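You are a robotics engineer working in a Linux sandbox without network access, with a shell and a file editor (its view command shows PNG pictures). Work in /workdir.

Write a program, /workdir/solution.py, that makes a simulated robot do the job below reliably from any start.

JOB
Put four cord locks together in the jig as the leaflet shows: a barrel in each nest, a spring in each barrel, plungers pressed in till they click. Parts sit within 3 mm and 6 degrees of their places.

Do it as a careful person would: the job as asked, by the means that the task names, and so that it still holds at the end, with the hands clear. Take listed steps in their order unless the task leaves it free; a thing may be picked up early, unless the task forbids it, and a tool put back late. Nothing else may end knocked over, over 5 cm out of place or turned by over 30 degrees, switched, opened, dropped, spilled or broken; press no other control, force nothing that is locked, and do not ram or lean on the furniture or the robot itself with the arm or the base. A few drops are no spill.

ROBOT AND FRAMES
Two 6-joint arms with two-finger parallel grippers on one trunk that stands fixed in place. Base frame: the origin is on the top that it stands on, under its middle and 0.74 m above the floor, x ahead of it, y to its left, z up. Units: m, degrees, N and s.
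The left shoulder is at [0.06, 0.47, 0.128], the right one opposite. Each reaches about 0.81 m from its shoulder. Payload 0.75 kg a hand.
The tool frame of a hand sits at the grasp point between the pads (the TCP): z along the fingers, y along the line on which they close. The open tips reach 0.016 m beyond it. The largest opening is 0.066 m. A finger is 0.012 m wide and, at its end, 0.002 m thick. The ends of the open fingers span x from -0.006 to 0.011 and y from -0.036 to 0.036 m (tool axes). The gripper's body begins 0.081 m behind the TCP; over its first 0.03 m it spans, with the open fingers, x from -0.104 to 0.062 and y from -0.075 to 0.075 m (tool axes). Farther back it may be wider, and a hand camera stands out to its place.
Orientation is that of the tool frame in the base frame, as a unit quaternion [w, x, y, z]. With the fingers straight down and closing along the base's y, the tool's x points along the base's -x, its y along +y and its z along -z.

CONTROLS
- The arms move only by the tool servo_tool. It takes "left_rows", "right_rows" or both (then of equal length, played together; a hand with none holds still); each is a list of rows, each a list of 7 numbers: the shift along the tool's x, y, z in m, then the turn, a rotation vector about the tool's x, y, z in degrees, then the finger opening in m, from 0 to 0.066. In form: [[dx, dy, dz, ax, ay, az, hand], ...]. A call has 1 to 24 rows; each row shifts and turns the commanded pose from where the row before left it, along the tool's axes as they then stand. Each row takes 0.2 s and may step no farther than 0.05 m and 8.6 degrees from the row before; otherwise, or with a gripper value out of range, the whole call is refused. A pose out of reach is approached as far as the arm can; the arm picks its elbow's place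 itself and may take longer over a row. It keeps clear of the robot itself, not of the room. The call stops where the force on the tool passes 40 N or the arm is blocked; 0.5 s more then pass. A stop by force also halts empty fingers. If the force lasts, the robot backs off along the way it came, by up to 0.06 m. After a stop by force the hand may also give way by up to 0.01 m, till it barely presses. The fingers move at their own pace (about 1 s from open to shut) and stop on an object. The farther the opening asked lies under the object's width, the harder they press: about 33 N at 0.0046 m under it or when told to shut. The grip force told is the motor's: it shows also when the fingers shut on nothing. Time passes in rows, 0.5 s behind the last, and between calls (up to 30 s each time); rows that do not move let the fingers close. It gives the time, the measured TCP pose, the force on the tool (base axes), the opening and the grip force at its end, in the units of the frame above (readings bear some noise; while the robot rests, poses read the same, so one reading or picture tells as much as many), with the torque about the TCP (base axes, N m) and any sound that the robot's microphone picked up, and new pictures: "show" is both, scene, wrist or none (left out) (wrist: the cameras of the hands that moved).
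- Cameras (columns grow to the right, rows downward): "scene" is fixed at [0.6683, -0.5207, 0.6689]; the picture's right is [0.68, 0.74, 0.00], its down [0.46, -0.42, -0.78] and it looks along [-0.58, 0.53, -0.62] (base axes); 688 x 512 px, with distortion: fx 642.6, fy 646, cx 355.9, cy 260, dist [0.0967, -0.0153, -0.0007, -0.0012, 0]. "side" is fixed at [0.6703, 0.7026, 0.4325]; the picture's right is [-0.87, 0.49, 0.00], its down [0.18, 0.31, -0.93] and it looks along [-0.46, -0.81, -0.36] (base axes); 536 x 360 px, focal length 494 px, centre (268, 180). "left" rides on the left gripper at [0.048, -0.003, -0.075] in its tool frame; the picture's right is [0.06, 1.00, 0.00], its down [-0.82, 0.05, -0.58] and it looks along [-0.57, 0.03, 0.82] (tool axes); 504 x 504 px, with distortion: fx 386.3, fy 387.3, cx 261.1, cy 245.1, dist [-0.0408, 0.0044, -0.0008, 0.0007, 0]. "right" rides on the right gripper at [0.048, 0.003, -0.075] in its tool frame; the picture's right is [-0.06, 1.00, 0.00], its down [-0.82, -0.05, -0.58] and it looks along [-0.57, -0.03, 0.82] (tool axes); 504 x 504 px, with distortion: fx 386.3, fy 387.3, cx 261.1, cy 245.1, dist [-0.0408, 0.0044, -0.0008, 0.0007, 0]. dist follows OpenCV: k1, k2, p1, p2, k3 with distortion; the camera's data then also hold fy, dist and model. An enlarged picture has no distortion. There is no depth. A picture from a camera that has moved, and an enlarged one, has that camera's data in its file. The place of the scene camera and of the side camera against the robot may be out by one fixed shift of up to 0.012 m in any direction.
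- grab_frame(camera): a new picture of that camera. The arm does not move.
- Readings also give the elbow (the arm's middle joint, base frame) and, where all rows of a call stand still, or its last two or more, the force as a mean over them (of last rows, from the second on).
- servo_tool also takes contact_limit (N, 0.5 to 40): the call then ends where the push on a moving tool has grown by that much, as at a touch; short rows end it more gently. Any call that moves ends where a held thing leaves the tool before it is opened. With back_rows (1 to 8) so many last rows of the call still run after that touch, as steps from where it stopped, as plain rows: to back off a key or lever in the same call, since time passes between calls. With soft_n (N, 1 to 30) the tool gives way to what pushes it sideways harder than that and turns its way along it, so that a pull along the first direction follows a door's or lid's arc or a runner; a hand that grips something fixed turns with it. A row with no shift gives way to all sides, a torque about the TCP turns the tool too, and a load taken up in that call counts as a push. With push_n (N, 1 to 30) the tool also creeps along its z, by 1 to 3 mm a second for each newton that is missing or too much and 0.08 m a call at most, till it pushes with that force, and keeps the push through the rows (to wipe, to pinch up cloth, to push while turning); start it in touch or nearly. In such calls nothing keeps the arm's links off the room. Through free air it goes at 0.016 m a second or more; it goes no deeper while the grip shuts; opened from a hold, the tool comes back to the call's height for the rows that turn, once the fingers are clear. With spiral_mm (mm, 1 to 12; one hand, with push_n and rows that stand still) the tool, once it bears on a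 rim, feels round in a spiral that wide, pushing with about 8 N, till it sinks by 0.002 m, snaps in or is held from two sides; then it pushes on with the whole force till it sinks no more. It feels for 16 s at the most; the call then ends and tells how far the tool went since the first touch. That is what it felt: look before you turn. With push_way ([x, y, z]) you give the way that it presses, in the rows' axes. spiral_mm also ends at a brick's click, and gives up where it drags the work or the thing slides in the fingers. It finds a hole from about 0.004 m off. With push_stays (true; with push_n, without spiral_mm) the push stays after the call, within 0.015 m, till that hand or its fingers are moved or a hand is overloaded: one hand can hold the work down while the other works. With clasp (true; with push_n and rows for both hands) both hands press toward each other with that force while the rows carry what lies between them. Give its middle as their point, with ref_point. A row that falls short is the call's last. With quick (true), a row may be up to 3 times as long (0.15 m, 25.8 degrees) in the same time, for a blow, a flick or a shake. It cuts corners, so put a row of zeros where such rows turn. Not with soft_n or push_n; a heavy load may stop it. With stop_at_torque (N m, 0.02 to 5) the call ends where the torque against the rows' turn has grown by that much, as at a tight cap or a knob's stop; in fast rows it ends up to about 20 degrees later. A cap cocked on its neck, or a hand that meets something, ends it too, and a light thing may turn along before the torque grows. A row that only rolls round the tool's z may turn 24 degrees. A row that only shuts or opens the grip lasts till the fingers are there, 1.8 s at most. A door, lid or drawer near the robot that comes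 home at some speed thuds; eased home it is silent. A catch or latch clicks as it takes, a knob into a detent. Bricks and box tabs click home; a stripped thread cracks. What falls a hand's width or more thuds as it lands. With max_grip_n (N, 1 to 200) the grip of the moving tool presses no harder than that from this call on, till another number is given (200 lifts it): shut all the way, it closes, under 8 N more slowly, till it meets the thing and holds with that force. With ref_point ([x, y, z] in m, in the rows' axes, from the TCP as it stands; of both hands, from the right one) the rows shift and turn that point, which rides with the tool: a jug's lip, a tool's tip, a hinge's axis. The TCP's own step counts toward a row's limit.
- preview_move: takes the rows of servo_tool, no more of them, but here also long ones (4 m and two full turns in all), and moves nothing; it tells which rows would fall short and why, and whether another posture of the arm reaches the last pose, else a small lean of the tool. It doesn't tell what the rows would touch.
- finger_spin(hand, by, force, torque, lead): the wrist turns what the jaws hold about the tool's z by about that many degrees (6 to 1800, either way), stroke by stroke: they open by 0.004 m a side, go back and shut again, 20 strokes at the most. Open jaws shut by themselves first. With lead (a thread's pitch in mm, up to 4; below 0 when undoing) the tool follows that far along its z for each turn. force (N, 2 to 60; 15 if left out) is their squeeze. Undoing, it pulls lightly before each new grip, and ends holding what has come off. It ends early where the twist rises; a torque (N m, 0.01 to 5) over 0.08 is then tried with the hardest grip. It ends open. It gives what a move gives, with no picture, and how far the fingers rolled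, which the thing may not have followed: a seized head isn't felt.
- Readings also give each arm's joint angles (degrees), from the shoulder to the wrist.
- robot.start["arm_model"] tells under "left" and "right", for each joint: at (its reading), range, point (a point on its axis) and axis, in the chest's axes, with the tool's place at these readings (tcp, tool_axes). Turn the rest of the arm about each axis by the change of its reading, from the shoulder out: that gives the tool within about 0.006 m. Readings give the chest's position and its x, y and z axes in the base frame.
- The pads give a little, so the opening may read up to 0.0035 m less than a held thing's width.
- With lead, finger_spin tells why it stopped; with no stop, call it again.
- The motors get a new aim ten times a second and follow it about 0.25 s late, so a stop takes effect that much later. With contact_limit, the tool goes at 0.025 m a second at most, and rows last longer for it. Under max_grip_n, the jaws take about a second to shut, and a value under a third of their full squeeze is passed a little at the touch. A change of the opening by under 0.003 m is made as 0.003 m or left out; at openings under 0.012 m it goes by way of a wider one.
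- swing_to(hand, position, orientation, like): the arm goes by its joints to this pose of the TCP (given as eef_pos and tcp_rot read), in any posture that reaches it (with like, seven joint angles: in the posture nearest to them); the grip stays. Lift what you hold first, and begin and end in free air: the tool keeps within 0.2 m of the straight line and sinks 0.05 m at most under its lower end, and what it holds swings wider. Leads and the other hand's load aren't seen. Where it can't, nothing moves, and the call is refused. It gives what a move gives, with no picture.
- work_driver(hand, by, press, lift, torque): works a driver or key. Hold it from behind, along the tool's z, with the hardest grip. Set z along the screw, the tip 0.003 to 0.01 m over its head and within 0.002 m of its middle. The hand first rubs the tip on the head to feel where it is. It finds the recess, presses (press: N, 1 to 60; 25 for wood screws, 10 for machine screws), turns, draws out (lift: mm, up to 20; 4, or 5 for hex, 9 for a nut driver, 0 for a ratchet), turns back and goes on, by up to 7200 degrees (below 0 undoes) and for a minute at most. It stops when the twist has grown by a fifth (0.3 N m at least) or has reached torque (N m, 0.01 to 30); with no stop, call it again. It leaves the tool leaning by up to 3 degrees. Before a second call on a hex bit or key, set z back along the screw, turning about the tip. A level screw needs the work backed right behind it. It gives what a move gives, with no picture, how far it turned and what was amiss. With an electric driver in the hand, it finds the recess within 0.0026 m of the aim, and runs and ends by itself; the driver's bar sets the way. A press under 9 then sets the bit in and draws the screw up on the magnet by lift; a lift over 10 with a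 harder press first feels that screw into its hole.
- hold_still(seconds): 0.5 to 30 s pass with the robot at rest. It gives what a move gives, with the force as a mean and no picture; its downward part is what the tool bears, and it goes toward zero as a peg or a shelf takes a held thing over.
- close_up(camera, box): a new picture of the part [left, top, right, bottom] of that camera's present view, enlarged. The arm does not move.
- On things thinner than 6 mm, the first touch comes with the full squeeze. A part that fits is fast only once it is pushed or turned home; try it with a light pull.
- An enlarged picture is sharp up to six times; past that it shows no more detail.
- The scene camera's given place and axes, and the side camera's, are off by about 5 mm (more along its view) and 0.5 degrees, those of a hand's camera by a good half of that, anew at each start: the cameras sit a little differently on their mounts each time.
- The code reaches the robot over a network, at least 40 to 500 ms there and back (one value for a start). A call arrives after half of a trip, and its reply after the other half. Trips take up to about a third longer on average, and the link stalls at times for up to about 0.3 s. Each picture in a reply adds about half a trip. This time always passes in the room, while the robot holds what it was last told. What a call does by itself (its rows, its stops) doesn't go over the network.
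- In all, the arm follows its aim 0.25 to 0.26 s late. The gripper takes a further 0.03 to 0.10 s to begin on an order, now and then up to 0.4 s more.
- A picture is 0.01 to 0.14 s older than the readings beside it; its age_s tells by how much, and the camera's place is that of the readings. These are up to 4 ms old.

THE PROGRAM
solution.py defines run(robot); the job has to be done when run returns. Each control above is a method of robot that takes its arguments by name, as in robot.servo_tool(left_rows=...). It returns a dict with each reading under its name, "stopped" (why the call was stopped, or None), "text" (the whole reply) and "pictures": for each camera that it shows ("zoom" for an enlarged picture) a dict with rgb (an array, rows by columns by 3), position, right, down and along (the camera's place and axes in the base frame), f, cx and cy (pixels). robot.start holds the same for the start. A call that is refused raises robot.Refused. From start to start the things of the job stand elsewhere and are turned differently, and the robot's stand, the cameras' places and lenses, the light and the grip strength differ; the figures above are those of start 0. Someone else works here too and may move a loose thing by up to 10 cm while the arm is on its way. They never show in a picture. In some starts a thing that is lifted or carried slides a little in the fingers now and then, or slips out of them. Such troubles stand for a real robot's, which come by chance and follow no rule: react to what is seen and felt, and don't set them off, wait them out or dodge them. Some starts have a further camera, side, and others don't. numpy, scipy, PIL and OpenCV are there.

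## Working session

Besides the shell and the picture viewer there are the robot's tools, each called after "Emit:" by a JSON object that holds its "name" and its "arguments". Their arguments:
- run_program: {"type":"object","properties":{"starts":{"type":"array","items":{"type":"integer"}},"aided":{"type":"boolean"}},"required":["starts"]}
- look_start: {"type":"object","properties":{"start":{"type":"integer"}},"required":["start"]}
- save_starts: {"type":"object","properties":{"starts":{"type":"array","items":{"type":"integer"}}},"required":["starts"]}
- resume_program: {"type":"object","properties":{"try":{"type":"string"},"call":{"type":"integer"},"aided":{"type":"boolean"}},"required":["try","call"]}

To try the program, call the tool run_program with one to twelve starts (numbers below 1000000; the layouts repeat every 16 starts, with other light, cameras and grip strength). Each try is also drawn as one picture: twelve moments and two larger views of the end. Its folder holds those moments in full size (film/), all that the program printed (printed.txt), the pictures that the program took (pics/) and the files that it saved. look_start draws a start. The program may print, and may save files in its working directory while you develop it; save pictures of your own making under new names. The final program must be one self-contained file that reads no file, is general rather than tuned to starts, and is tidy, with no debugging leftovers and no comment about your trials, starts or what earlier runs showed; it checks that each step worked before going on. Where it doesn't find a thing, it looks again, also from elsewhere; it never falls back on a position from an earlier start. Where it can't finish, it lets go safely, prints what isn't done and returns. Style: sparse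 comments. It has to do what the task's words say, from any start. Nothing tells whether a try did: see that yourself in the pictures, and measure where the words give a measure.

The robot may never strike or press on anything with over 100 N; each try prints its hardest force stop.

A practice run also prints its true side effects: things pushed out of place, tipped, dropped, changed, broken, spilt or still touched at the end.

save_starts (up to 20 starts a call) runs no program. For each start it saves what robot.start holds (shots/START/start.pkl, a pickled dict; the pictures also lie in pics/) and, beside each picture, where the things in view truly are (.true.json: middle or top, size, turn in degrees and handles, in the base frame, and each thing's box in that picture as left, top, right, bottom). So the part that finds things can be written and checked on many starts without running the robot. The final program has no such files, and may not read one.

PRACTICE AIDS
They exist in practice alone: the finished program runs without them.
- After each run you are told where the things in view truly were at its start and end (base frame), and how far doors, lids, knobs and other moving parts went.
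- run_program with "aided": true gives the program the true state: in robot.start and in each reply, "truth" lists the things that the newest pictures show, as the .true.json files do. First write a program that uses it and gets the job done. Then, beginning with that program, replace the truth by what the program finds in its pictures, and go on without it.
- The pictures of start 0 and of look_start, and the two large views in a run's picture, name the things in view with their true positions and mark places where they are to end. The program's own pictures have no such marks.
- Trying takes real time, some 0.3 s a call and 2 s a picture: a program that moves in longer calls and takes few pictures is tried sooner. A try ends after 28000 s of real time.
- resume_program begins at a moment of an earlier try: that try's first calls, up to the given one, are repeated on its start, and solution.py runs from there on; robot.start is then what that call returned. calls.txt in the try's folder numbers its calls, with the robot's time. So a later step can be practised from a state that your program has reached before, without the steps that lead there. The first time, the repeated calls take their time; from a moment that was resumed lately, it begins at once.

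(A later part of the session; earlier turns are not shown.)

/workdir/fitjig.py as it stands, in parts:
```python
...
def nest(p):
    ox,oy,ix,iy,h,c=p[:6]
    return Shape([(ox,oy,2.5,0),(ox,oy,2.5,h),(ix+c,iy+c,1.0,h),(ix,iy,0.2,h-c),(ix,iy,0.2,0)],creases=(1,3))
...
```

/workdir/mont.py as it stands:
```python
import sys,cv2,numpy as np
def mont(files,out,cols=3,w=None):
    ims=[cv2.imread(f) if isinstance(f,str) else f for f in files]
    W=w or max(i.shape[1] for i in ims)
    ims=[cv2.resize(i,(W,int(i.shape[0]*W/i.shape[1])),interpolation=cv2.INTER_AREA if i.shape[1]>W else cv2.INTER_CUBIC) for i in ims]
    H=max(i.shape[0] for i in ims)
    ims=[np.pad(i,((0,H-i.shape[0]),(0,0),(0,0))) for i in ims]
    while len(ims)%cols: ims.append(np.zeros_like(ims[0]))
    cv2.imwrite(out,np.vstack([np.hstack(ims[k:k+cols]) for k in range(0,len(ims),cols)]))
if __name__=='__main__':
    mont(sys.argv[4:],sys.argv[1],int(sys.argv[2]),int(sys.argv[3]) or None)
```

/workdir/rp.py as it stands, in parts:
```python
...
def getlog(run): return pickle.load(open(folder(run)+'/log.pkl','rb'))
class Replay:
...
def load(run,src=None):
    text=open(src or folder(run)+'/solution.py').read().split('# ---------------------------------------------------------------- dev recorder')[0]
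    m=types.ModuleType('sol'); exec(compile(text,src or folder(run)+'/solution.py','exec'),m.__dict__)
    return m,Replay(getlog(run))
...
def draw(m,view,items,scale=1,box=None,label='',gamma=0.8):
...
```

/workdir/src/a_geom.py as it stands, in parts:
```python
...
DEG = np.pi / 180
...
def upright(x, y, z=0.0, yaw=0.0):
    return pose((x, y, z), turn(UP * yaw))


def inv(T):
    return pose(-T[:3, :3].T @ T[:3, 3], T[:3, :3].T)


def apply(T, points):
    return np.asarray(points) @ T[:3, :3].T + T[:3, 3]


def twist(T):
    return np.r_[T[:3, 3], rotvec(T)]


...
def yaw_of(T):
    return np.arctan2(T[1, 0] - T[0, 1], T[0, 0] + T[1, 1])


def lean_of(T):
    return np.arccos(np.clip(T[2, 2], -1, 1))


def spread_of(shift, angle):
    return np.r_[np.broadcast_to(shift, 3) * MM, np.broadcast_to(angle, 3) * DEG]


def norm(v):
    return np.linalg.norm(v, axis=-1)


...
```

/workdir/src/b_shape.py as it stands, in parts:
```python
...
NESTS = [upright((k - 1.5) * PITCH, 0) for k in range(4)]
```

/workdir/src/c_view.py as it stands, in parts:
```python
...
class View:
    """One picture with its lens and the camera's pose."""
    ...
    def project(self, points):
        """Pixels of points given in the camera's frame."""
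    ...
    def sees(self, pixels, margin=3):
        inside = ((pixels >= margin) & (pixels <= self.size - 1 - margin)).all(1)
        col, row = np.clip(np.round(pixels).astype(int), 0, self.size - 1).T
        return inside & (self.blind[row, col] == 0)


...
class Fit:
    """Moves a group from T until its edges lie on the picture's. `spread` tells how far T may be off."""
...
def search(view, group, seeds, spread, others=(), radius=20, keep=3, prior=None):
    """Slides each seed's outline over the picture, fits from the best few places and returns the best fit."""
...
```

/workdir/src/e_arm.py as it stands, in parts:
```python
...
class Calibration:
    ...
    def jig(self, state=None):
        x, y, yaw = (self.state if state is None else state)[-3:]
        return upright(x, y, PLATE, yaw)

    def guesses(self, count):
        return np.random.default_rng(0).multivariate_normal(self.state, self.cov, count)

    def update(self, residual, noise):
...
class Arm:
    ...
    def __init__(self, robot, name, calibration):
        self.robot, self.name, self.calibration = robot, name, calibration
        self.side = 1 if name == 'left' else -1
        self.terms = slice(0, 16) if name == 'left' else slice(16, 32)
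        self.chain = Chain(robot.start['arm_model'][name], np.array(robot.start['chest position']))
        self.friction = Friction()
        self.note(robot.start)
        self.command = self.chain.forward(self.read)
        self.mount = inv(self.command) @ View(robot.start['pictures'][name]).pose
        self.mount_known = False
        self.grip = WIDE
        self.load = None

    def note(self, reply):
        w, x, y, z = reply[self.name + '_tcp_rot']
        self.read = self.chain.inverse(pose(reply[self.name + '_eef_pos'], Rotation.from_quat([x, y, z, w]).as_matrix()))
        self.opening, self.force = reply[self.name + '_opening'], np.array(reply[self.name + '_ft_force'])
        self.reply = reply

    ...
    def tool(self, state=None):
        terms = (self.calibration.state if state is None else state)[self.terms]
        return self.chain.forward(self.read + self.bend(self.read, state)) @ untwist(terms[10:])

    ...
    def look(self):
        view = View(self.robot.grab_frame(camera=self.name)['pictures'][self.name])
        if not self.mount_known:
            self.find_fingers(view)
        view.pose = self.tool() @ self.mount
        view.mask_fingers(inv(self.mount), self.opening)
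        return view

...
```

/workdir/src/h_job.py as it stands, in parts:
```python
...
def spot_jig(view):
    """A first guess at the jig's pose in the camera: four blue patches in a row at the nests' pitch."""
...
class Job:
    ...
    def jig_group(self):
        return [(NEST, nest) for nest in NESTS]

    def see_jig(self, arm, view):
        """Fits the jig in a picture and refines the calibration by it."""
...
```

```bash
cd /workdir && cat src/h_job.py rp.py mkdata.py build.sh rec.py
```

```text
# ---------------------------------------------------------------- the job

def spot_jig(view):
    """A first guess at the jig's pose in the camera: four blue patches in a row at the nests' pitch."""
    red, green, blue = np.moveaxis(view.tone, 2, 0)
    mask = ((blue - red > 0.3) & (blue - green > 0.12) & (view.blind == 0)).astype(np.uint8)
    count, _, stats, _ = cv2.connectedComponentsWithStats(cv2.morphologyEx(mask, cv2.MORPH_CLOSE, np.ones((3, 3))))
    boxes = stats[1:][stats[1:, 4] > 80]
    if len(boxes) < 4:
        return
    spots = view.on_plane(boxes[:, :2] + boxes[:, 2:4] / 2, PLATE + NEST_DEPTH / 2)
    for a, b in itertools.combinations(spots, 2):
        scale = 3 * PITCH / norm(b - a)
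        if 0.8 < scale < 1.25 and all(norm(spots - (a + (b - a) * k / 3)).min() < 10 * MM for k in (1, 2)):
            T = inv(view.pose) @ upright(*(a + b)[:2] / 2, PLATE, np.arctan2(*(b - a)[1::-1]))
            yield pose(T[:3, 3] * scale, T[:3, :3])


class Job:
    def __init__(self, robot):
        self.robot, self.calibration, self.room = robot, Calibration(), Room()
        self.arms = [Arm(robot, name, self.calibration) for name in ('left', 'right')]
        self.jig_known = False
        self.parts = []
        self.filled = [[] for _ in NESTS]
        self.view = None

    # ------------------------------------------------------------ getting about

    def posts(self, skip=None):
        posts = []
        for number, nest in enumerate(NESTS if self.jig_known else []):
            x, y = (self.calibration.jig() @ nest)[:2, 3]
            posts += [(x, y, 0.04, PLATE), (x, y, 0.021, PLATE + NEST_DEPTH)]
        return posts

    def points(self, arm):
        return hand_points(max(arm.opening, arm.grip))

    def go(self, arm, q):
        arm.travel(self.room.route(arm, q, self.points(arm), self.posts()))

    def park(self, arm):
        self.go(arm, arm.joints(pose((0.36, 0.44 * arm.side, 0.32), DOWN)))

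    def wake(self, arm):
        """Straight up from the first pose, and to the side."""
        toward = arm.tool()[:3, 3] - arm.chain.shoulder
        q = arm.joints(pose(np.r_[arm.chain.shoulder[:2] + unit(toward[:2]) * np.clip(norm(toward[:2]), 0.33, 0.4), 0.32],
                            arm.tool()[:3, :3]))
        arm.swing(q)
        self.park(arm)

    def vantage(self, arm, aim, distance, yaws, row=-0.3):
        """The best clear joints from which the camera shows a point at this distance above the fingers."""
        options = [(yaw, tilt) for yaw in yaws for tilt in np.array([0, -15, 15, 30, 45]) * DEG]
        spot = apply(arm.mount, unit(np.array([0, row, 1])) * distance)
        turns = [about('z', yaw) @ DOWN @ about('y', -tilt) for yaw, tilt in options]
        qs = arm.joints(np.array([pose(aim - R @ spot, R) for R in turns]))
        room = self.room.clearance(arm, qs, self.points(arm), self.posts())
        cost = np.abs(np.array(options)[:, 1]) / (15 * DEG) + np.abs((qs - arm.q) / arm.PACE).max(1) / 15 \
            + np.maximum(20 * MM - room, 0) / (5 * MM)
        if room[cost.argmin()] < 3 * MM:
            raise Trouble('no clear place to look from')
        return qs[cost.argmin()]

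    def look(self, arm):
        self.view = arm.look()
        return self.view

    def explore(self, arm, centre, width, heights=(0.2, 0.32)):
        """Looks from the clear spot that shows most of what has been seen least around the centre."""
        poses = np.array([pose((x, arm.side * y, z), about('z', yaw * DEG) @ DOWN @ about('y', tilt * DEG))
                          for x in np.arange(-0.04, 0.4, 0.08) for y in np.arange(0.02, 0.4, 0.08) for z in heights
                          for yaw in range(0, 360, 45) for tilt in (0, 20)])
        qs = arm.joints(poses)
        clear = self.room.clearance(arm, qs, self.points(arm), self.posts()) > 15 * MM
        if not clear.any():
            raise Trouble('no clear place to look from')
        cells = self.room.cells[::4, ::4].reshape(-1, 3)
        worth = np.exp(-(norm(cells[:, :2] - centre) / width) ** 4) * 0.2 ** self.room.looks[::4, ::4].ravel()
        view = self.view or self.look(arm)
        gains = [self.room.shown(view, T @ arm.mount, cells)[1] @ worth / (60 + np.abs((q - arm.q) / arm.PACE).max())
                 for T, q in zip(poses[clear], qs[clear])]
        self.go(arm, qs[clear][np.argmax(gains)])
        return self.look(arm)

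    # ------------------------------------------------------------ the jig

    def jig_group(self):
        return [(NEST, nest) for nest in NESTS]

    def see_jig(self, arm, view):
        """Fits the jig in a picture and refines the calibration by it."""
        calibration, group, spread = self.calibration, self.jig_group(), spread_of(10, 3)

        def expected(state):
            return inv(arm.tool(state) @ arm.mount) @ calibration.jig(state)

        def seeds():
            if self.jig_known:
                yield [expected(calibration.state)]
                yield [expected(state) for state in calibration.guesses(40)]
            yield list(spot_jig(view))

        for trial in seeds():
            fit = search(view, group, trial, spread, radius=40)
            if not fit or fit.support < 0.68 or fit.count < 90 or lean_of(view.pose @ fit.T) > 15 * DEG:
                continue
            seen = view.pose @ fit.T
            if not self.jig_known:
                calibration.state[-3:], self.jig_known = (*seen[:2, 3], yaw_of(seen)), True
            elif seen[:3, 0] @ calibration.jig()[:3, 0] < 0:
                fit = Fit(view, group, fit.T @ upright(0, 0, 0, np.pi), spread, reaches=(2,))
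            if calibration.update(lambda state: twist(inv(expected(state)) @ fit.T),
                                  fit.cov + np.diag(spread_of(0.5, 0.2) ** 2)):
                view.pose = arm.tool() @ arm.mount
                return fit

    def calibrate(self, arm):
        for attempt in range(8):
            centre = self.calibration.jig()[:2, 3] if self.jig_known else (0.15, 0)
            view = self.explore(arm, centre, 0.1 + 0.04 * attempt, heights=(0.32,))
            found = self.see_jig(arm, view)
            self.room.add(view, sure=found)
            if found:
                break
        else:
            raise Trouble('the jig was not found')
        for nest, along in itertools.product(NESTS, (-0.02, 0.02)):
            self.room.clear(self.calibration.jig() @ nest @ upright(along, 0), 0.045)
        for distance, along, turned in ((0.26, 0, 0), (0.19, 0.03, 35), (0.17, -0.03, -30)):
            jig = self.calibration.jig()
            across = yaw_of(jig) + (turned + np.array([90, 270])) * DEG
            self.go(arm, self.vantage(arm, apply(jig, (along, 0, 0)), distance, across))
            view = self.look(arm)
            self.room.add(view, sure=self.see_jig(arm, view))

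    def survey(self, arm):
        for _ in range(4):
            view = self.explore(arm, (0.13, 0.2 * arm.side), 0.25)
            self.see_jig(arm, view)
            self.room.add(view)


def run(robot):
    job = Job(robot)
    for arm in job.arms:
        job.wake(arm)
    for arm in job.arms:
        job.calibrate(arm)
        job.survey(arm)
        job.park(arm)
"""replay: ns,robot=load(run[,src]); then hook and ns['run'](robot)"""
import pickle,cv2,numpy as np,sys,glob,types,time
from mont import mont
np.set_printoptions(precision=2,suppress=True,linewidth=220)
class Refused(Exception): pass
class End(BaseException): pass
def unpack(r):
    r=dict(r); r['pictures']={k:{a:(cv2.imdecode(b,1) if a=='rgb' else b) for a,b in p.items()} for k,p in r.get('pictures',{}).items()}; return r
def folder(run): return sorted(glob.glob(f'/workdir/runs/{run}*'),key=len)[0]
def getlog(run): return pickle.load(open(folder(run)+'/log.pkl','rb'))
class Replay:
    Refused=Refused
    def __init__(s,log,strict=True): s.log=log; s.n=0; s.start=unpack(log[0][2]); s.last=s.start; s.strict=strict; s.truth=things(s.start)
    def __getattr__(s,name):
        def call(**k):
            s.n+=1
            if s.n>=len(s.log): raise End('log ends')
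            n,kk,r=s.log[s.n]
            if n!=name: raise End(f'diverged at {s.n}: {name} vs {n}')
            if isinstance(r,str): raise Refused(r)
            s.last=unpack(r); return s.last
        return call
def things(r):
    t=r.get('truth',[]); return t['things'] if isinstance(t,dict) else t
def load(run,src=None):
    text=open(src or folder(run)+'/solution.py').read().split('# ---------------------------------------------------------------- dev recorder')[0]
    m=types.ModuleType('sol'); exec(compile(text,src or folder(run)+'/solution.py','exec'),m.__dict__)
    return m,Replay(getlog(run))
def hook(owner,name,after=None,before=None):
    f=getattr(owner,name)
    def g(*a,**k):
        if before: before(*a,**k)
        r=f(*a,**k)
        if after: after(r,*a,**k)
        return r
    setattr(owner,name,g)
def play(m,robot):
    try: m.run(robot)
    except End as e: print('END',e)
def draw(m,view,items,scale=1,box=None,label='',gamma=0.8):
    im=cv2.resize((255*(view.rgb[...,::-1]/255.)**gamma).astype(np.uint8),None,fx=scale,fy=scale,interpolation=cv2.INTER_CUBIC)
    allp=[]
    for it in items:
        o=m.Outline(view,it[0],it[1],it[2] if len(it)>2 else (),spacing=3)
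        px=o.pixels(it[1]); allp.append(px)
        for u,v in (px+0.5)*scale-0.5: cv2.circle(im,(int(u*16),int(v*16)),10,it[3] if len(it)>3 else (0,0,255),-1,cv2.LINE_AA,4)
    if box=='auto':
        p=np.concatenate(allp); c=(p.min(0)+p.max(0))/2; h=(p.max(0)-p.min(0)).max()/2+15
        box=[max(0,c[0]-h),max(0,c[1]-h),c[0]+h,c[1]+h]
    if box is not None: im=im[int(box[1]*scale):int(box[3]*scale),int(box[0]*scale):int(box[2]*scale)].copy()
    for k,l in enumerate(str(label).split('\n')):
        cv2.putText(im,l,(5,18+18*k),0,0.55,(0,0,0),3);cv2.putText(im,l,(5,18+18*k),0,0.55,(0,255,255),1)
    return im
from rp import *
import lib as m
D=[]
for run in sorted(glob.glob('runs/00[78]_*')):
    run=run.split('/')[1]; log=getlog(run); robot=Replay(log); job=m.Job(robot); arms={a.name:a for a in job.arms}; V=[];S=[]
    T={}
    for n,(name,k,r) in enumerate(log):
        for t in things(r): T[t['name'],tuple(t['centre'])]=t
        if name in('servo_tool','swing_to'):
            for a in job.arms: a.note(r)
        if name=='grab_frame':
            robot.n=n-1; arm=arms[k['camera']]; v=arm.look(); f=job.see_jig(arm,v); S.append('%.2f'%f.support if f else '-')
            V.append((n,v,arm,arm.read.copy(),robot.last['pictures'][arm.name]))
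    for n,v,arm,read,pic in V:
        arm.read=read; D.append(dict(run=run,n=n,pic=pic,blind=v.blind,pose=v.pose,final=arm.tool()@arm.mount,truth=list(T.values()),jig=job.calibration.jig(),arm=arm.name))
    print(run,' '.join(S),job.calibration.state[-3:]/[.001,.001,m.DEG],[a.mount_known for a in job.arms])
pickle.dump(D,open('tmp/views.pkl','wb'))
#!/bin/bash
# ./build.sh        -> dev solution.py (with recorder and dev.py extras) and lib.py ; ./build.sh final -> clean solution.py
cat src/[a-z]_*.py > lib.py
if [ "$1" = final ]; then cp lib.py solution.py; else cat lib.py $1 rec.py > solution.py; fi
python3 -m py_compile solution.py && wc -l lib.py


# ---------------------------------------------------------------- dev recorder (not in the final file)
import pickle, traceback
_run = run
class _Rec:
    def __init__(s, robot):
        s._r = robot; s.Refused = robot.Refused; s.start = robot.start; s.log = [('start', {}, s._strip(robot.start))]
    def _strip(s, r):
        r = dict(r); r['pictures'] = {k: {a: (cv2.imencode('.png', np.asarray(b))[1] if a == 'rgb' else b) for a, b in p.items()} for k, p in r.get('pictures', {}).items()}
        return r
    def __getattr__(s, name):
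        def call(**k):
            try: r = getattr(s._r, name)(**k)
            except s.Refused as e:
                s.log.append((name, k, str(e))); raise
            s.log.append((name, k, s._strip(r))); return r
        return call
def run(robot):
    r = _Rec(robot)
    try: _run(r)
    except Exception: print(traceback.format_exc()[-1500:])
    finally: pickle.dump(r.log, open('log.pkl', 'wb'))
```

```bash
cd /workdir && cat > tmp/diag1.py <<'E'
from rp import *
import lib as m
for run in ['007_start2','008_start0','008_start12']:
    log=getlog(run); robot=Replay(log); job=m.Job(robot); arms={a.name:a for a in job.arms}
    print(run)
    up=job.calibration.update
    def upd(res,noise,up=up,job=job):
        r0=res(job.calibration.state); ok=up(res,noise); r1=res(job.calibration.state)
        print('    res',r0/m.spread_of(1,1),'->',r1/m.spread_of(1,1),'sig',np.sqrt(np.diag(noise))/m.spread_of(1,1),ok); return ok
    job.calibration.update=upd
    for n,(name,k,r) in enumerate(log):
        if name in('servo_tool','swing_to'):
            for a in job.arms: a.note(r)
        if name=='grab_frame':
            robot.n=n-1; arm=arms[k['camera']]; v=arm.look(); f=job.see_jig(arm,v)
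            print(n,arm.name,'%.2f %d d=%.0f'%(f.support,f.count,1000*m.norm(f.T[:3,3])) if f else '-',job.calibration.state[-3:]/[.001,.001,m.DEG])
E
./py tmp/diag1.py
```

```text
007_start2
5 left - [0. 0. 0.]
7 left - [0. 0. 0.]
    res [ 0.   -0.   -2.53  0.53 -2.49  0.  ] -> [-0.    0.01 -0.03  0.09 -0.26  0.01] sig [0.52 0.54 0.97 1.23 0.77 0.23] True
9 left 0.84 326 d=407 [121.59  37.88  92.88]
    res [ 0.88 -5.68 -1.44 -0.32  0.36  0.32] -> [ 0.03 -0.14 -0.09 -0.43  0.01  0.08] sig [0.5  0.52 0.55 0.59 0.31 0.22] True
11 left 0.90 460 d=261 [128.29  39.51  91.3 ]
    res [-1.17 -2.28  0.36 -0.49  0.1   0.37] -> [-0.02 -0.35  0.08 -0.54 -0.01  0.18] sig [0.5  0.51 0.53 0.5  0.26 0.21] True
13 left 0.91 475 d=188 [130.56  42.68  90.55]
    res [-0.26 -0.74  0.49 -0.29 -0.05  0.03] -> [-0.06 -0.17  0.13 -0.23 -0.04  0.02] sig [0.5  0.51 0.52 0.39 0.24 0.21] True
15 left 0.89 524 d=169 [132.61  42.96  91.01]
    res [ 2.53 -2.14 -1.37 -1.45 -0.04  0.05] -> [ 0.29 -0.84 -0.77 -1.46  0.09  0.05] sig [0.65 2.03 3.09 1.21 1.47 0.93] True
17 left 0.87 108 d=339 [130.56  41.    90.06]
19 left - [130.56  41.    90.06]
21 left - [130.56  41.    90.06]
24 left - [130.56  41.    90.06]
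28 left - [130.56  41.    90.06]
    res [10.91 -1.99 -4.89 -0.35 -1.01 -1.52] -> [ 0.04 -0.05 -0.32 -0.26 -0.28  0.  ] sig [0.54 0.63 1.17 2.06 0.78 0.23] True
32 right 0.80 323 d=406 [126.17  40.41  89.46]
    res [ 1.96  1.79  0.34 -3.28  2.53 -0.33] -> [ 0.19 -0.18  0.14 -1.08  0.87 -0.15] sig [0.51 0.52 0.57 0.67 0.33 0.22] True
34 right 0.70 513 d=261 [116.12  42.51  87.91]
    res [-0.12  0.99  4.62 -0.32 -2.03  0.56] -> [-0.12  0.99  4.62 -0.32 -2.03  0.56] sig [0.5  0.51 0.52 0.47 0.25 0.21] False
    res [-0.12  1.    4.64 -0.3  -2.04  0.56] -> [-0.12  1.    4.64 -0.3  -2.04  0.56] sig [0.5  0.51 0.52 0.46 0.25 0.21] False
36 right - [116.12  42.51  87.91]
    res [-4.51 -0.27  3.6  -0.73 -1.85  0.45] -> [-4.51 -0.27  3.6  -0.73 -1.85  0.45] sig [0.5  0.51 0.52 0.44 0.24 0.21] False
    res [-4.51 -0.27  3.6  -0.73 -1.85  0.45] -> [-4.51 -0.27  3.6  -0.73 -1.85  0.45] sig [0.5  0.51 0.52 0.44 0.24 0.21] False
38 right - [116.12  42.51  87.91]
40 right - [116.12  42.51  87.91]
42 right - [116.12  42.51  87.91]
44 right - [116.12  42.51  87.91]
47 right - [116.12  42.51  87.91]
51 right - [116.12  42.51  87.91]
008_start0
5 left - [0. 0. 0.]
    res [0.   0.   2.04 4.49 0.34 0.  ] -> [-0.01  0.21  0.08  1.39  0.14  0.01] sig [0.51 0.55 0.91 1.31 0.75 0.23] True
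7 left 0.87 356 d=397 [156.32  11.69  88.45]
    res [-7.44  9.6   9.3  -3.34  0.9  -1.73] -> [ 0.05  0.14  0.43  0.11  0.   -0.02] sig [0.5  0.51 0.53 0.63 0.27 0.21] True
9 left 0.86 541 d=246 [128.1   11.    88.05]
    res [ 0.7   2.13  0.97 -0.33  0.48 -0.23] -> [-0.05  0.24  0.49 -0.17  0.33 -0.08] sig [0.51 0.52 0.62 0.9  0.37 0.21] True
11 left 0.94 361 d=175 [126.87   9.89  89.3 ]
    res [ 0.55  0.12 -0.44 -0.95  0.21  0.08] -> [ 0.11 -0.09 -0.07 -0.64  0.09  0.08] sig [0.5  0.51 0.51 0.54 0.25 0.2 ] True
13 left 0.84 521 d=155 [126.95  12.    89.34]
    res [-2.08  0.52  1.7   0.02  0.39  0.09] -> [-0.09 -0.09  0.08  0.06  0.07  0.04] sig [0.52 0.6  0.86 1.01 0.96 0.41] True
15 left 0.95 117 d=297 [122.86  11.64  89.27]
17 left - [122.86  11.64  89.27]
    res [-0.27 -0.55  0.29  0.55 -0.34  0.15] -> [-0.14 -0.11  0.19  0.58 -0.29  0.12] sig [0.51 0.55 0.69 0.79 0.49 0.26] True
19 left 0.88 281 d=283 [123.83  10.54  89.52]
21 left - [123.83  10.54  89.52]
    res [45.05 -8.94 -3.8   3.92  1.05  2.24] -> [-0.26  0.25  0.44  2.02  3.31  0.21] sig [0.54 0.56 1.12 1.38 1.06 0.25] True
25 right 0.86 270 d=402 [147.72  16.34  92.64]
    res [16.14 -0.68 13.45 -3.72  2.85  1.17] -> [16.14 -0.68 13.45 -3.72  2.85  1.17] sig [0.51 0.53 0.58 0.83 0.42 0.22] False
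    res [-39.74  -1.76  16.47  -4.09   3.15   1.15] -> [-39.74  -1.76  16.47  -4.09   3.15   1.15] sig [0.51 0.52 0.55 0.71 0.3  0.21] False
27 right - [147.72  16.34  92.64]
    res [19.63  1.7  13.58 -4.88  3.85  1.54] -> [19.63  1.7  13.58 -4.88  3.85  1.54] sig [0.5  0.51 0.55 0.52 0.35 0.21] False
29 right - [147.72  16.34  92.64]
31 right - [147.72  16.34  92.64]
    res [-31.43   0.56  11.47  -3.53   3.29   1.32] -> [-31.43   0.56  11.47  -3.53   3.29   1.32] sig [0.55 0.91 1.6  0.97 0.9  0.47] False
33 right - [147.72  16.34  92.64]
35 right - [147.72  16.34  92.64]
37 right - [147.72  16.34  92.64]
39 right - [147.72  16.34  92.64]
008_start12
5 left - [0. 0. 0.]
    res [-0.    0.    9.78  0.5   0.09  0.  ] -> [ 0.    0.01  0.02  0.1  -0.1  -0.02] sig [0.52 0.57 0.88 1.23 0.67 0.26] True
7 left 0.79 349 d=398 [107.42  28.    95.06]
    res [ 12.56  -6.97 -10.05   0.93   0.25   1.01] -> [ 0.07 -0.23 -0.29 -0.92  0.02  0.15] sig [0.51 0.53 0.57 0.64 0.33 0.23] True
9 left 0.82 469 d=270 [125.67  40.73  93.08]
    res [-2.4  -3.17  0.49  0.25 -0.03  0.39] -> [-0.09 -0.26  0.03  0.03 -0.03  0.14] sig [0.5  0.51 0.52 0.49 0.25 0.21] True
11 left 0.82 517 d=187 [133.3   45.21  92.12]
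    res [-0.41 -0.71  0.64 -0.2  -0.22  0.14] -> [-0.06 -0.16  0.24 -0.22 -0.13  0.1 ] sig [0.5  0.51 0.52 0.41 0.25 0.21] True
13 left 0.85 519 d=168 [133.84  44.63  92.28]
    res [ 1.74 -1.25 -0.85 -0.93 -0.13 -0.07] -> [ 0.08 -0.28 -0.1  -0.84  0.1  -0.02] sig [0.51 0.54 0.65 0.76 0.5  0.26] True
15 left 0.85 315 d=298 [135.12  43.33  91.98]
17 left - [135.12  43.33  91.98]
    res [ 1.19 -1.73 -2.73 -1.12 -1.02  0.59] -> [ 0.57 -1.87 -2.72 -1.15 -0.95  0.58] sig [0.65 2.12 3.16 1.43 1.48 1.05] True
19 left 0.76 100 d=335 [134.07  43.57  91.65]
    res [-0.85 -1.07  4.05  0.92  0.84  0.06] -> [ 0.02 -0.61  2.53  0.76  0.71  0.09] sig [0.54 0.96 1.55 1.08 0.89 0.5 ] True
21 left 0.84 156 d=332 [129.79  42.98  90.89]
    res [-1.02 20.83  2.55  0.2   2.95  0.03] -> [-0.14 -0.09  2.1  -0.61  1.88 -0.02] sig [0.54 0.63 1.18 2.08 0.72 0.23] True
25 right 0.72 323 d=398 [128.2   43.02  90.68]
    res [-5.52 -4.24  1.69  2.   -0.95  0.01] -> [-0.34  0.07  0.17  0.29 -0.33  0.04] sig [0.5  0.51 0.54 0.56 0.29 0.22] True
27 right 0.91 503 d=263 [132.59  43.38  91.27]
    res [-1.36 -0.52 -1.02  0.71 -0.32 -0.16] -> [-0.29 -0.03 -0.44  0.34 -0.11 -0.07] sig [0.5  0.51 0.52 0.44 0.24 0.21] True
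29 right 0.89 538 d=187 [131.42  43.13  91.11]
    res [-0.91  0.17  2.23  0.39 -0.54 -0.07] -> [-0.1   0.19  1.28  0.29 -0.24 -0.07] sig [0.5  0.51 0.52 0.43 0.26 0.21] True
31 right 0.89 481 d=168 [132.95  43.43  91.32]
33 right - [132.95  43.43  91.32]
35 right - [132.95  43.43  91.32]
37 right - [132.95  43.43  91.32]
41 right - [132.95  43.43  91.32]
```

```bash
cd /workdir && cat > tmp/diag2.py <<'E'
from rp import *
import lib as m
ims=[]
for run,ns in [('007_start2',(32,34)),('008_start0',(25,27))]:
    log=getlog(run); robot=Replay(log); job=m.Job(robot); arms={a.name:a for a in job.arms}
    for n,(name,k,r) in enumerate(log):
        if name in('servo_tool','swing_to'):
            for a in job.arms: a.note(r)
        if name=='grab_frame':
            robot.n=n-1; arm=arms[k['camera']]; v=arm.look(); f=job.see_jig(arm,v)
            if n in ns:
                ims.append(draw(m,v,[(job.jig_group(),f.T)] if f else [],2,None,f'{run} {n}'))
mont(ims,'tmp/o.png',2,800)
E
./py tmp/diag2.py
```

```text
(no output)
```

View /workdir/tmp/o.png

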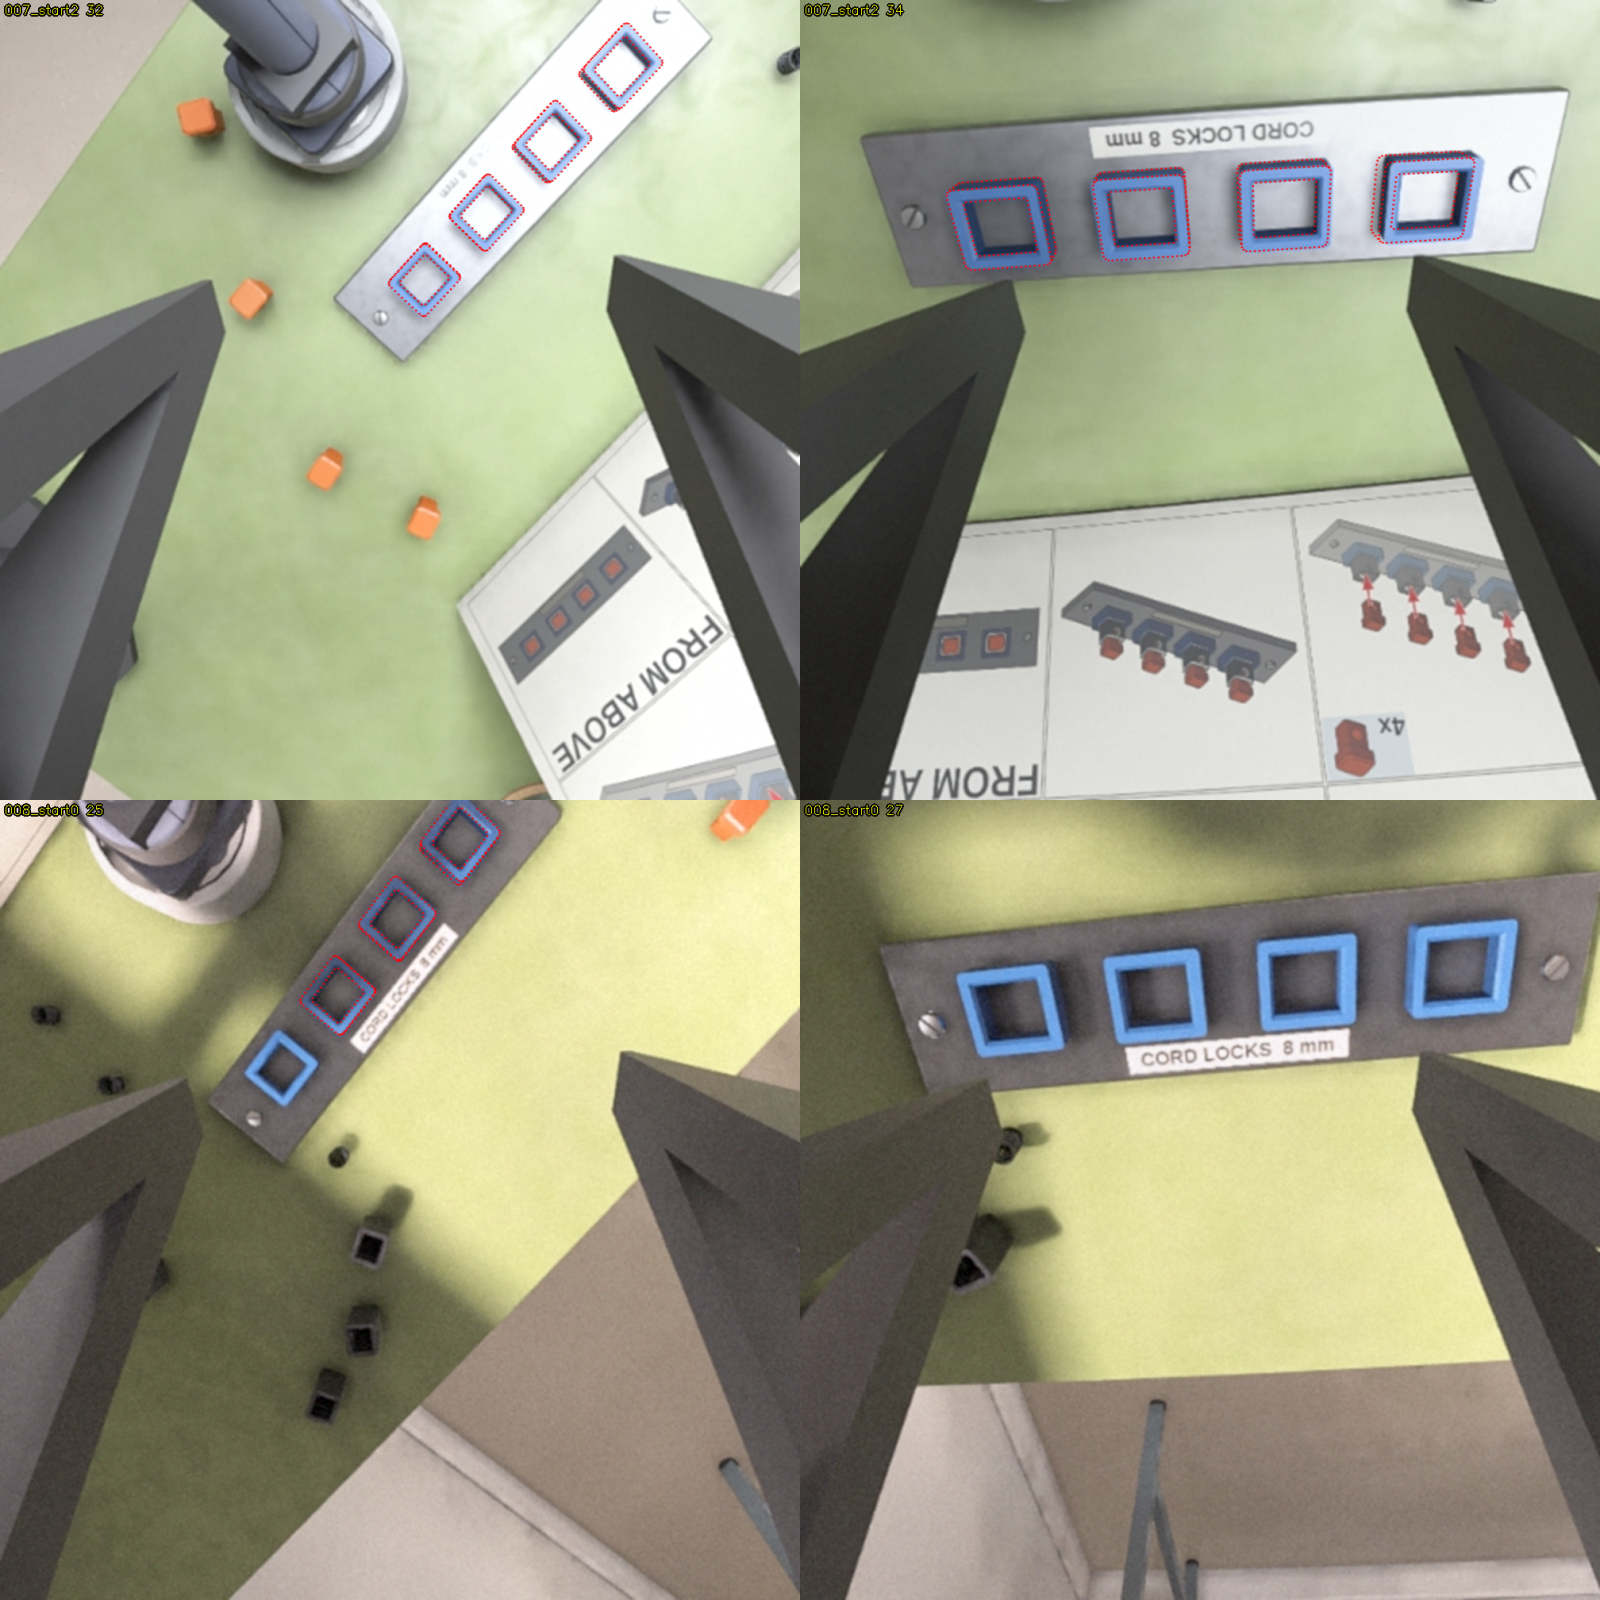

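```bash
cd /workdir && cat shots/0/pics/000_scene.true.json | head -c 2500; echo; ls shots/0/pics; python3 - <<'E'
import re
s=open('/workdir/src/h_job.py').read()
a=s.index('    def see_jig'); b=s.index('    def calibrate')
s=s[:a]+'''    def see_jig(self, arm, view):
        """Fits the jig in a picture and refines the calibration by it."""
        calibration, group, spread = self.calibration, self.jig_group(), spread_of(10, 3)

        def expected(state):
            return inv(arm.tool(state) @ arm.mount) @ calibration.jig(state)

        def in_sight(T):
            return view.sees(view.project(apply(T, [nest[:3, 3] for nest in NESTS]))).sum()

        fit = search(view, group, [expected(calibration.state)], spread) if arm.sightings > 2 else None
        if not fit or fit.support < 0.8:
            seeds = [expected(state) for state in calibration.guesses(30)] if self.jig_known else []
            # Until the arm is known, a part of the row could be taken for another.
            if not arm.sightings:
                seeds = [T for T in seeds + list(spot_jig(view)) if in_sight(T) == 4]
            fit = search(view, group, seeds, spread, radius=40, keep=6)
        if not fit or fit.support < 0.68 or fit.count < 90 or lean_of(view.pose @ fit.T) > 15 * DEG \\
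                or (not arm.sightings and in_sight(fit.T) < 4):
            return None
        seen = view.pose @ fit.T
        if not self.jig_known:
            calibration.state[-3:], self.jig_known = (*seen[:2, 3], yaw_of(seen)), True
        elif seen[:3, 0] @ calibration.jig()[:3, 0] < 0:
            fit = Fit(view, group, fit.T @ upright(0, 0, 0, np.pi), spread, reaches=(2,))
        noise = 2 * fit.cov + np.diag(spread_of(0.5, 0.2) ** 2)
        if not calibration.update(lambda state: twist(inv(expected(state)) @ fit.T), noise):
            return None
        arm.sightings += 1
        view.pose = arm.tool() @ arm.mount
        return fit

'''+s[b:]
open('/workdir/src/h_job.py','w').write(s)
s=open('/workdir/src/e_arm.py').read()
s=s.replace("        self.mount_known = False\n","        self.mount_known, self.sightings = False, 0\n",1)
open('/workdir/src/e_arm.py','w').write(s)
E
./build.sh && time ./py mkdata.py
```

```text
{"time_s": 0.0, "things": [{"name": "cord lock barrel", "centre": [0.288, -0.237, 0.016], "size": [0.024, 0.021, 0.032], "yaw": 109.0, "tilt": 0, "foot_top_z": [0.0, 0.032], "box": [303, 420, 327, 457]}, {"name": "steel spring", "centre": [-0.015, -0.148, 0.008], "size": [0.013, 0.013, 0.016], "yaw": 99.0, "tilt": 0, "foot_top_z": [0.0, 0.016], "box": [230, 282, 239, 293]}, {"name": "cord lock barrel", "centre": [0.276, -0.179, 0.016], "size": [0.024, 0.021, 0.032], "yaw": 135.0, "tilt": 0, "foot_top_z": [0.0, 0.032], "box": [336, 391, 353, 422]}, {"name": "steel spring", "centre": [0.188, -0.098, 0.008], "size": [0.013, 0.013, 0.016], "yaw": 99.0, "tilt": 0, "foot_top_z": [0.0, 0.016], "box": [341, 335, 350, 348]}, {"name": "cord lock barrel", "centre": [0.136, -0.252, 0.016], "size": [0.024, 0.021, 0.032], "yaw": 48.0, "tilt": 0, "foot_top_z":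 [0.0, 0.032], "box": [222, 359, 245, 387]}, {"name": "steel spring", "centre": [0.043, -0.157, 0.008], "size": [0.013, 0.013, 0.016], "yaw": 91.0, "tilt": 0, "foot_top_z": [0.0, 0.016], "box": [248, 303, 257, 315]}, {"name": "cord lock barrel", "centre": [0.24, -0.125, 0.016], "size": [0.024, 0.021, 0.032], "yaw": 111.0, "tilt": 0, "foot_top_z": [0.0, 0.032], "box": [346, 352, 366, 384]}, {"name": "steel spring", "centre": [0.095, -0.213, 0.008], "size": [0.013, 0.013, 0.016], "yaw": 61.0, "tilt": 0, "foot_top_z": [0.0, 0.016], "box": [236, 340, 246, 354]}, {"name": "cord lock plunger", "centre": [0.238, 0.206, 0.014], "size": [0.021, 0.018, 0.028], "yaw": 92.0, "tilt": 0, "foot_top_z": [0.0, 0.028], "box": [500, 253, 516, 273]}, {"name": "cord lock plunger", "centre": [0.041, 0.203, 0.014], "size": [0.021, 0.018, 0.028], "yaw": 71.0, "tilt": 0, "foot_top_z": [0.0, 0.028], "box": [410, 203, 424, 221]}, {"name": "cord lock plunger", "centre": [0.183, 0.211, 0.014], "size": [0.021, 0.018, 0.028], "yaw": 86.0, "tilt": 0, "foot_top_z": [0.0, 0.028], "box": [475, 236, 491, 256]}, {"name": "cord lock plunger", "centre": [0.157, 0.299, 0.014], "size": [0.021, 0.018, 0.028], "yaw": 94.0, "tilt": 0, "foot_top_z": [0.0, 0.028], "box": [495, 209, 510, 228]}]}
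000_left.json
000_left.png
000_left.true.json
000_right.json
000_right.png
000_right.true.json
000_scene.json
000_scene.png
000_scene.true.json
000_side.json
000_side.png
000_side.true.json
851 lib.py
007_start11 - 0.80 0.92 0.86 0.85 0.87 - 0.92 - - - - 0.82 0.88 0.86 0.86 - - - - - [126.37   7.59  89.77] [True, True]
007_start2 - - 0.84 0.90 0.91 0.89 0.87 - - - - 0.81 0.87 0.89 0.89 - - - - - [123.85  40.61  89.12] [True, True]
008_start0 - 0.87 0.86 0.94 0.84 0.95 - 0.88 - 0.85 0.78 0.83 0.83 0.84 - - 0.92 [128.07   9.9   90.22] [True, True]
008_start1 - - 0.78 0.86 0.89 0.90 0.88 - - - 0.88 0.93 0.93 0.91 - - - - [122.46  42.59  89.57] [True, True]
008_start10 - 0.88 0.88 0.91 0.91 - - - - 0.82 0.86 0.88 0.88 - - 0.89 - [125.07   9.75  89.76] [True, True]
008_start12 - 0.79 0.82 0.82 0.85 0.85 - 0.77 0.84 0.81 0.91 0.89 0.89 - - - - [126.37  41.77  90.44] [True, True]
008_start13 - 0.82 0.82 0.88 0.80 0.85 0.77 - 0.86 - - - - 0.85 0.84 0.81 - - - - [118.66   9.33  89.87] [True, True]
008_start5 - 0.75 0.82 0.80 0.80 0.82 - - 0.84 0.84 0.91 0.92 0.91 - - - - [123.02  42.08  90.45] [True, True]
008_start6 - 0.86 0.87 0.88 0.90 - - - - 0.84 0.89 0.89 0.89 - - - - [120.26   9.2   90.52] [True, True]
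008_start8 - 0.79 0.82 0.77 0.78 0.84 - 0.81 0.78 0.80 0.84 0.83 0.83 0.83 0.83 - - [128.05  38.73  90.34] [True, True]
real	0m36.948s
user	0m36.121s
sys	0m0.894s
```

```bash
cd /workdir && cat > tmp/crops.py <<'E'
from rp import *
import lib as m
D=pickle.load(open('tmp/views.pkl','rb'))
rng=np.random.default_rng(1)
out={'barrel':[],'spring':[],'plunger':[]}
for d in D:
    v=m.View(d['pic']); v.blind=d['blind']; v.pose=d['final']
    for t in d['truth']:
        k=t['name'].split()[-1]
        if k not in out: continue
        p=m.apply(m.inv(v.pose),[t['centre']]); px=v.project(p)
        if p[0,2]>0 and v.sees(px,30)[0] and m.norm(p)[0]<0.45:
            h=386*0.035/p[0,2]
            c=cv2.getRectSubPix(v.rgb[...,::-1].copy(),(int(2*h),int(2*h)),tuple(map(float,px[0])))
            out[k].append(cv2.resize(c,(100,100),interpolation=cv2.INTER_CUBIC))
ims=[]
for k,n in(('barrel',75),('spring',75),('plunger',45)):
    print(k,len(out[k])); ims+=[out[k][i] for i in np.sort(rng.choice(len(out[k]),n,replace=False))]
cv2.imwrite('tmp/o.png',np.vstack([np.hstack(ims[i:i+15]) for i in range(0,len(ims),15)]))
E
./py tmp/crops.py
```

```text
barrel 154
spring 148
plunger 141
```

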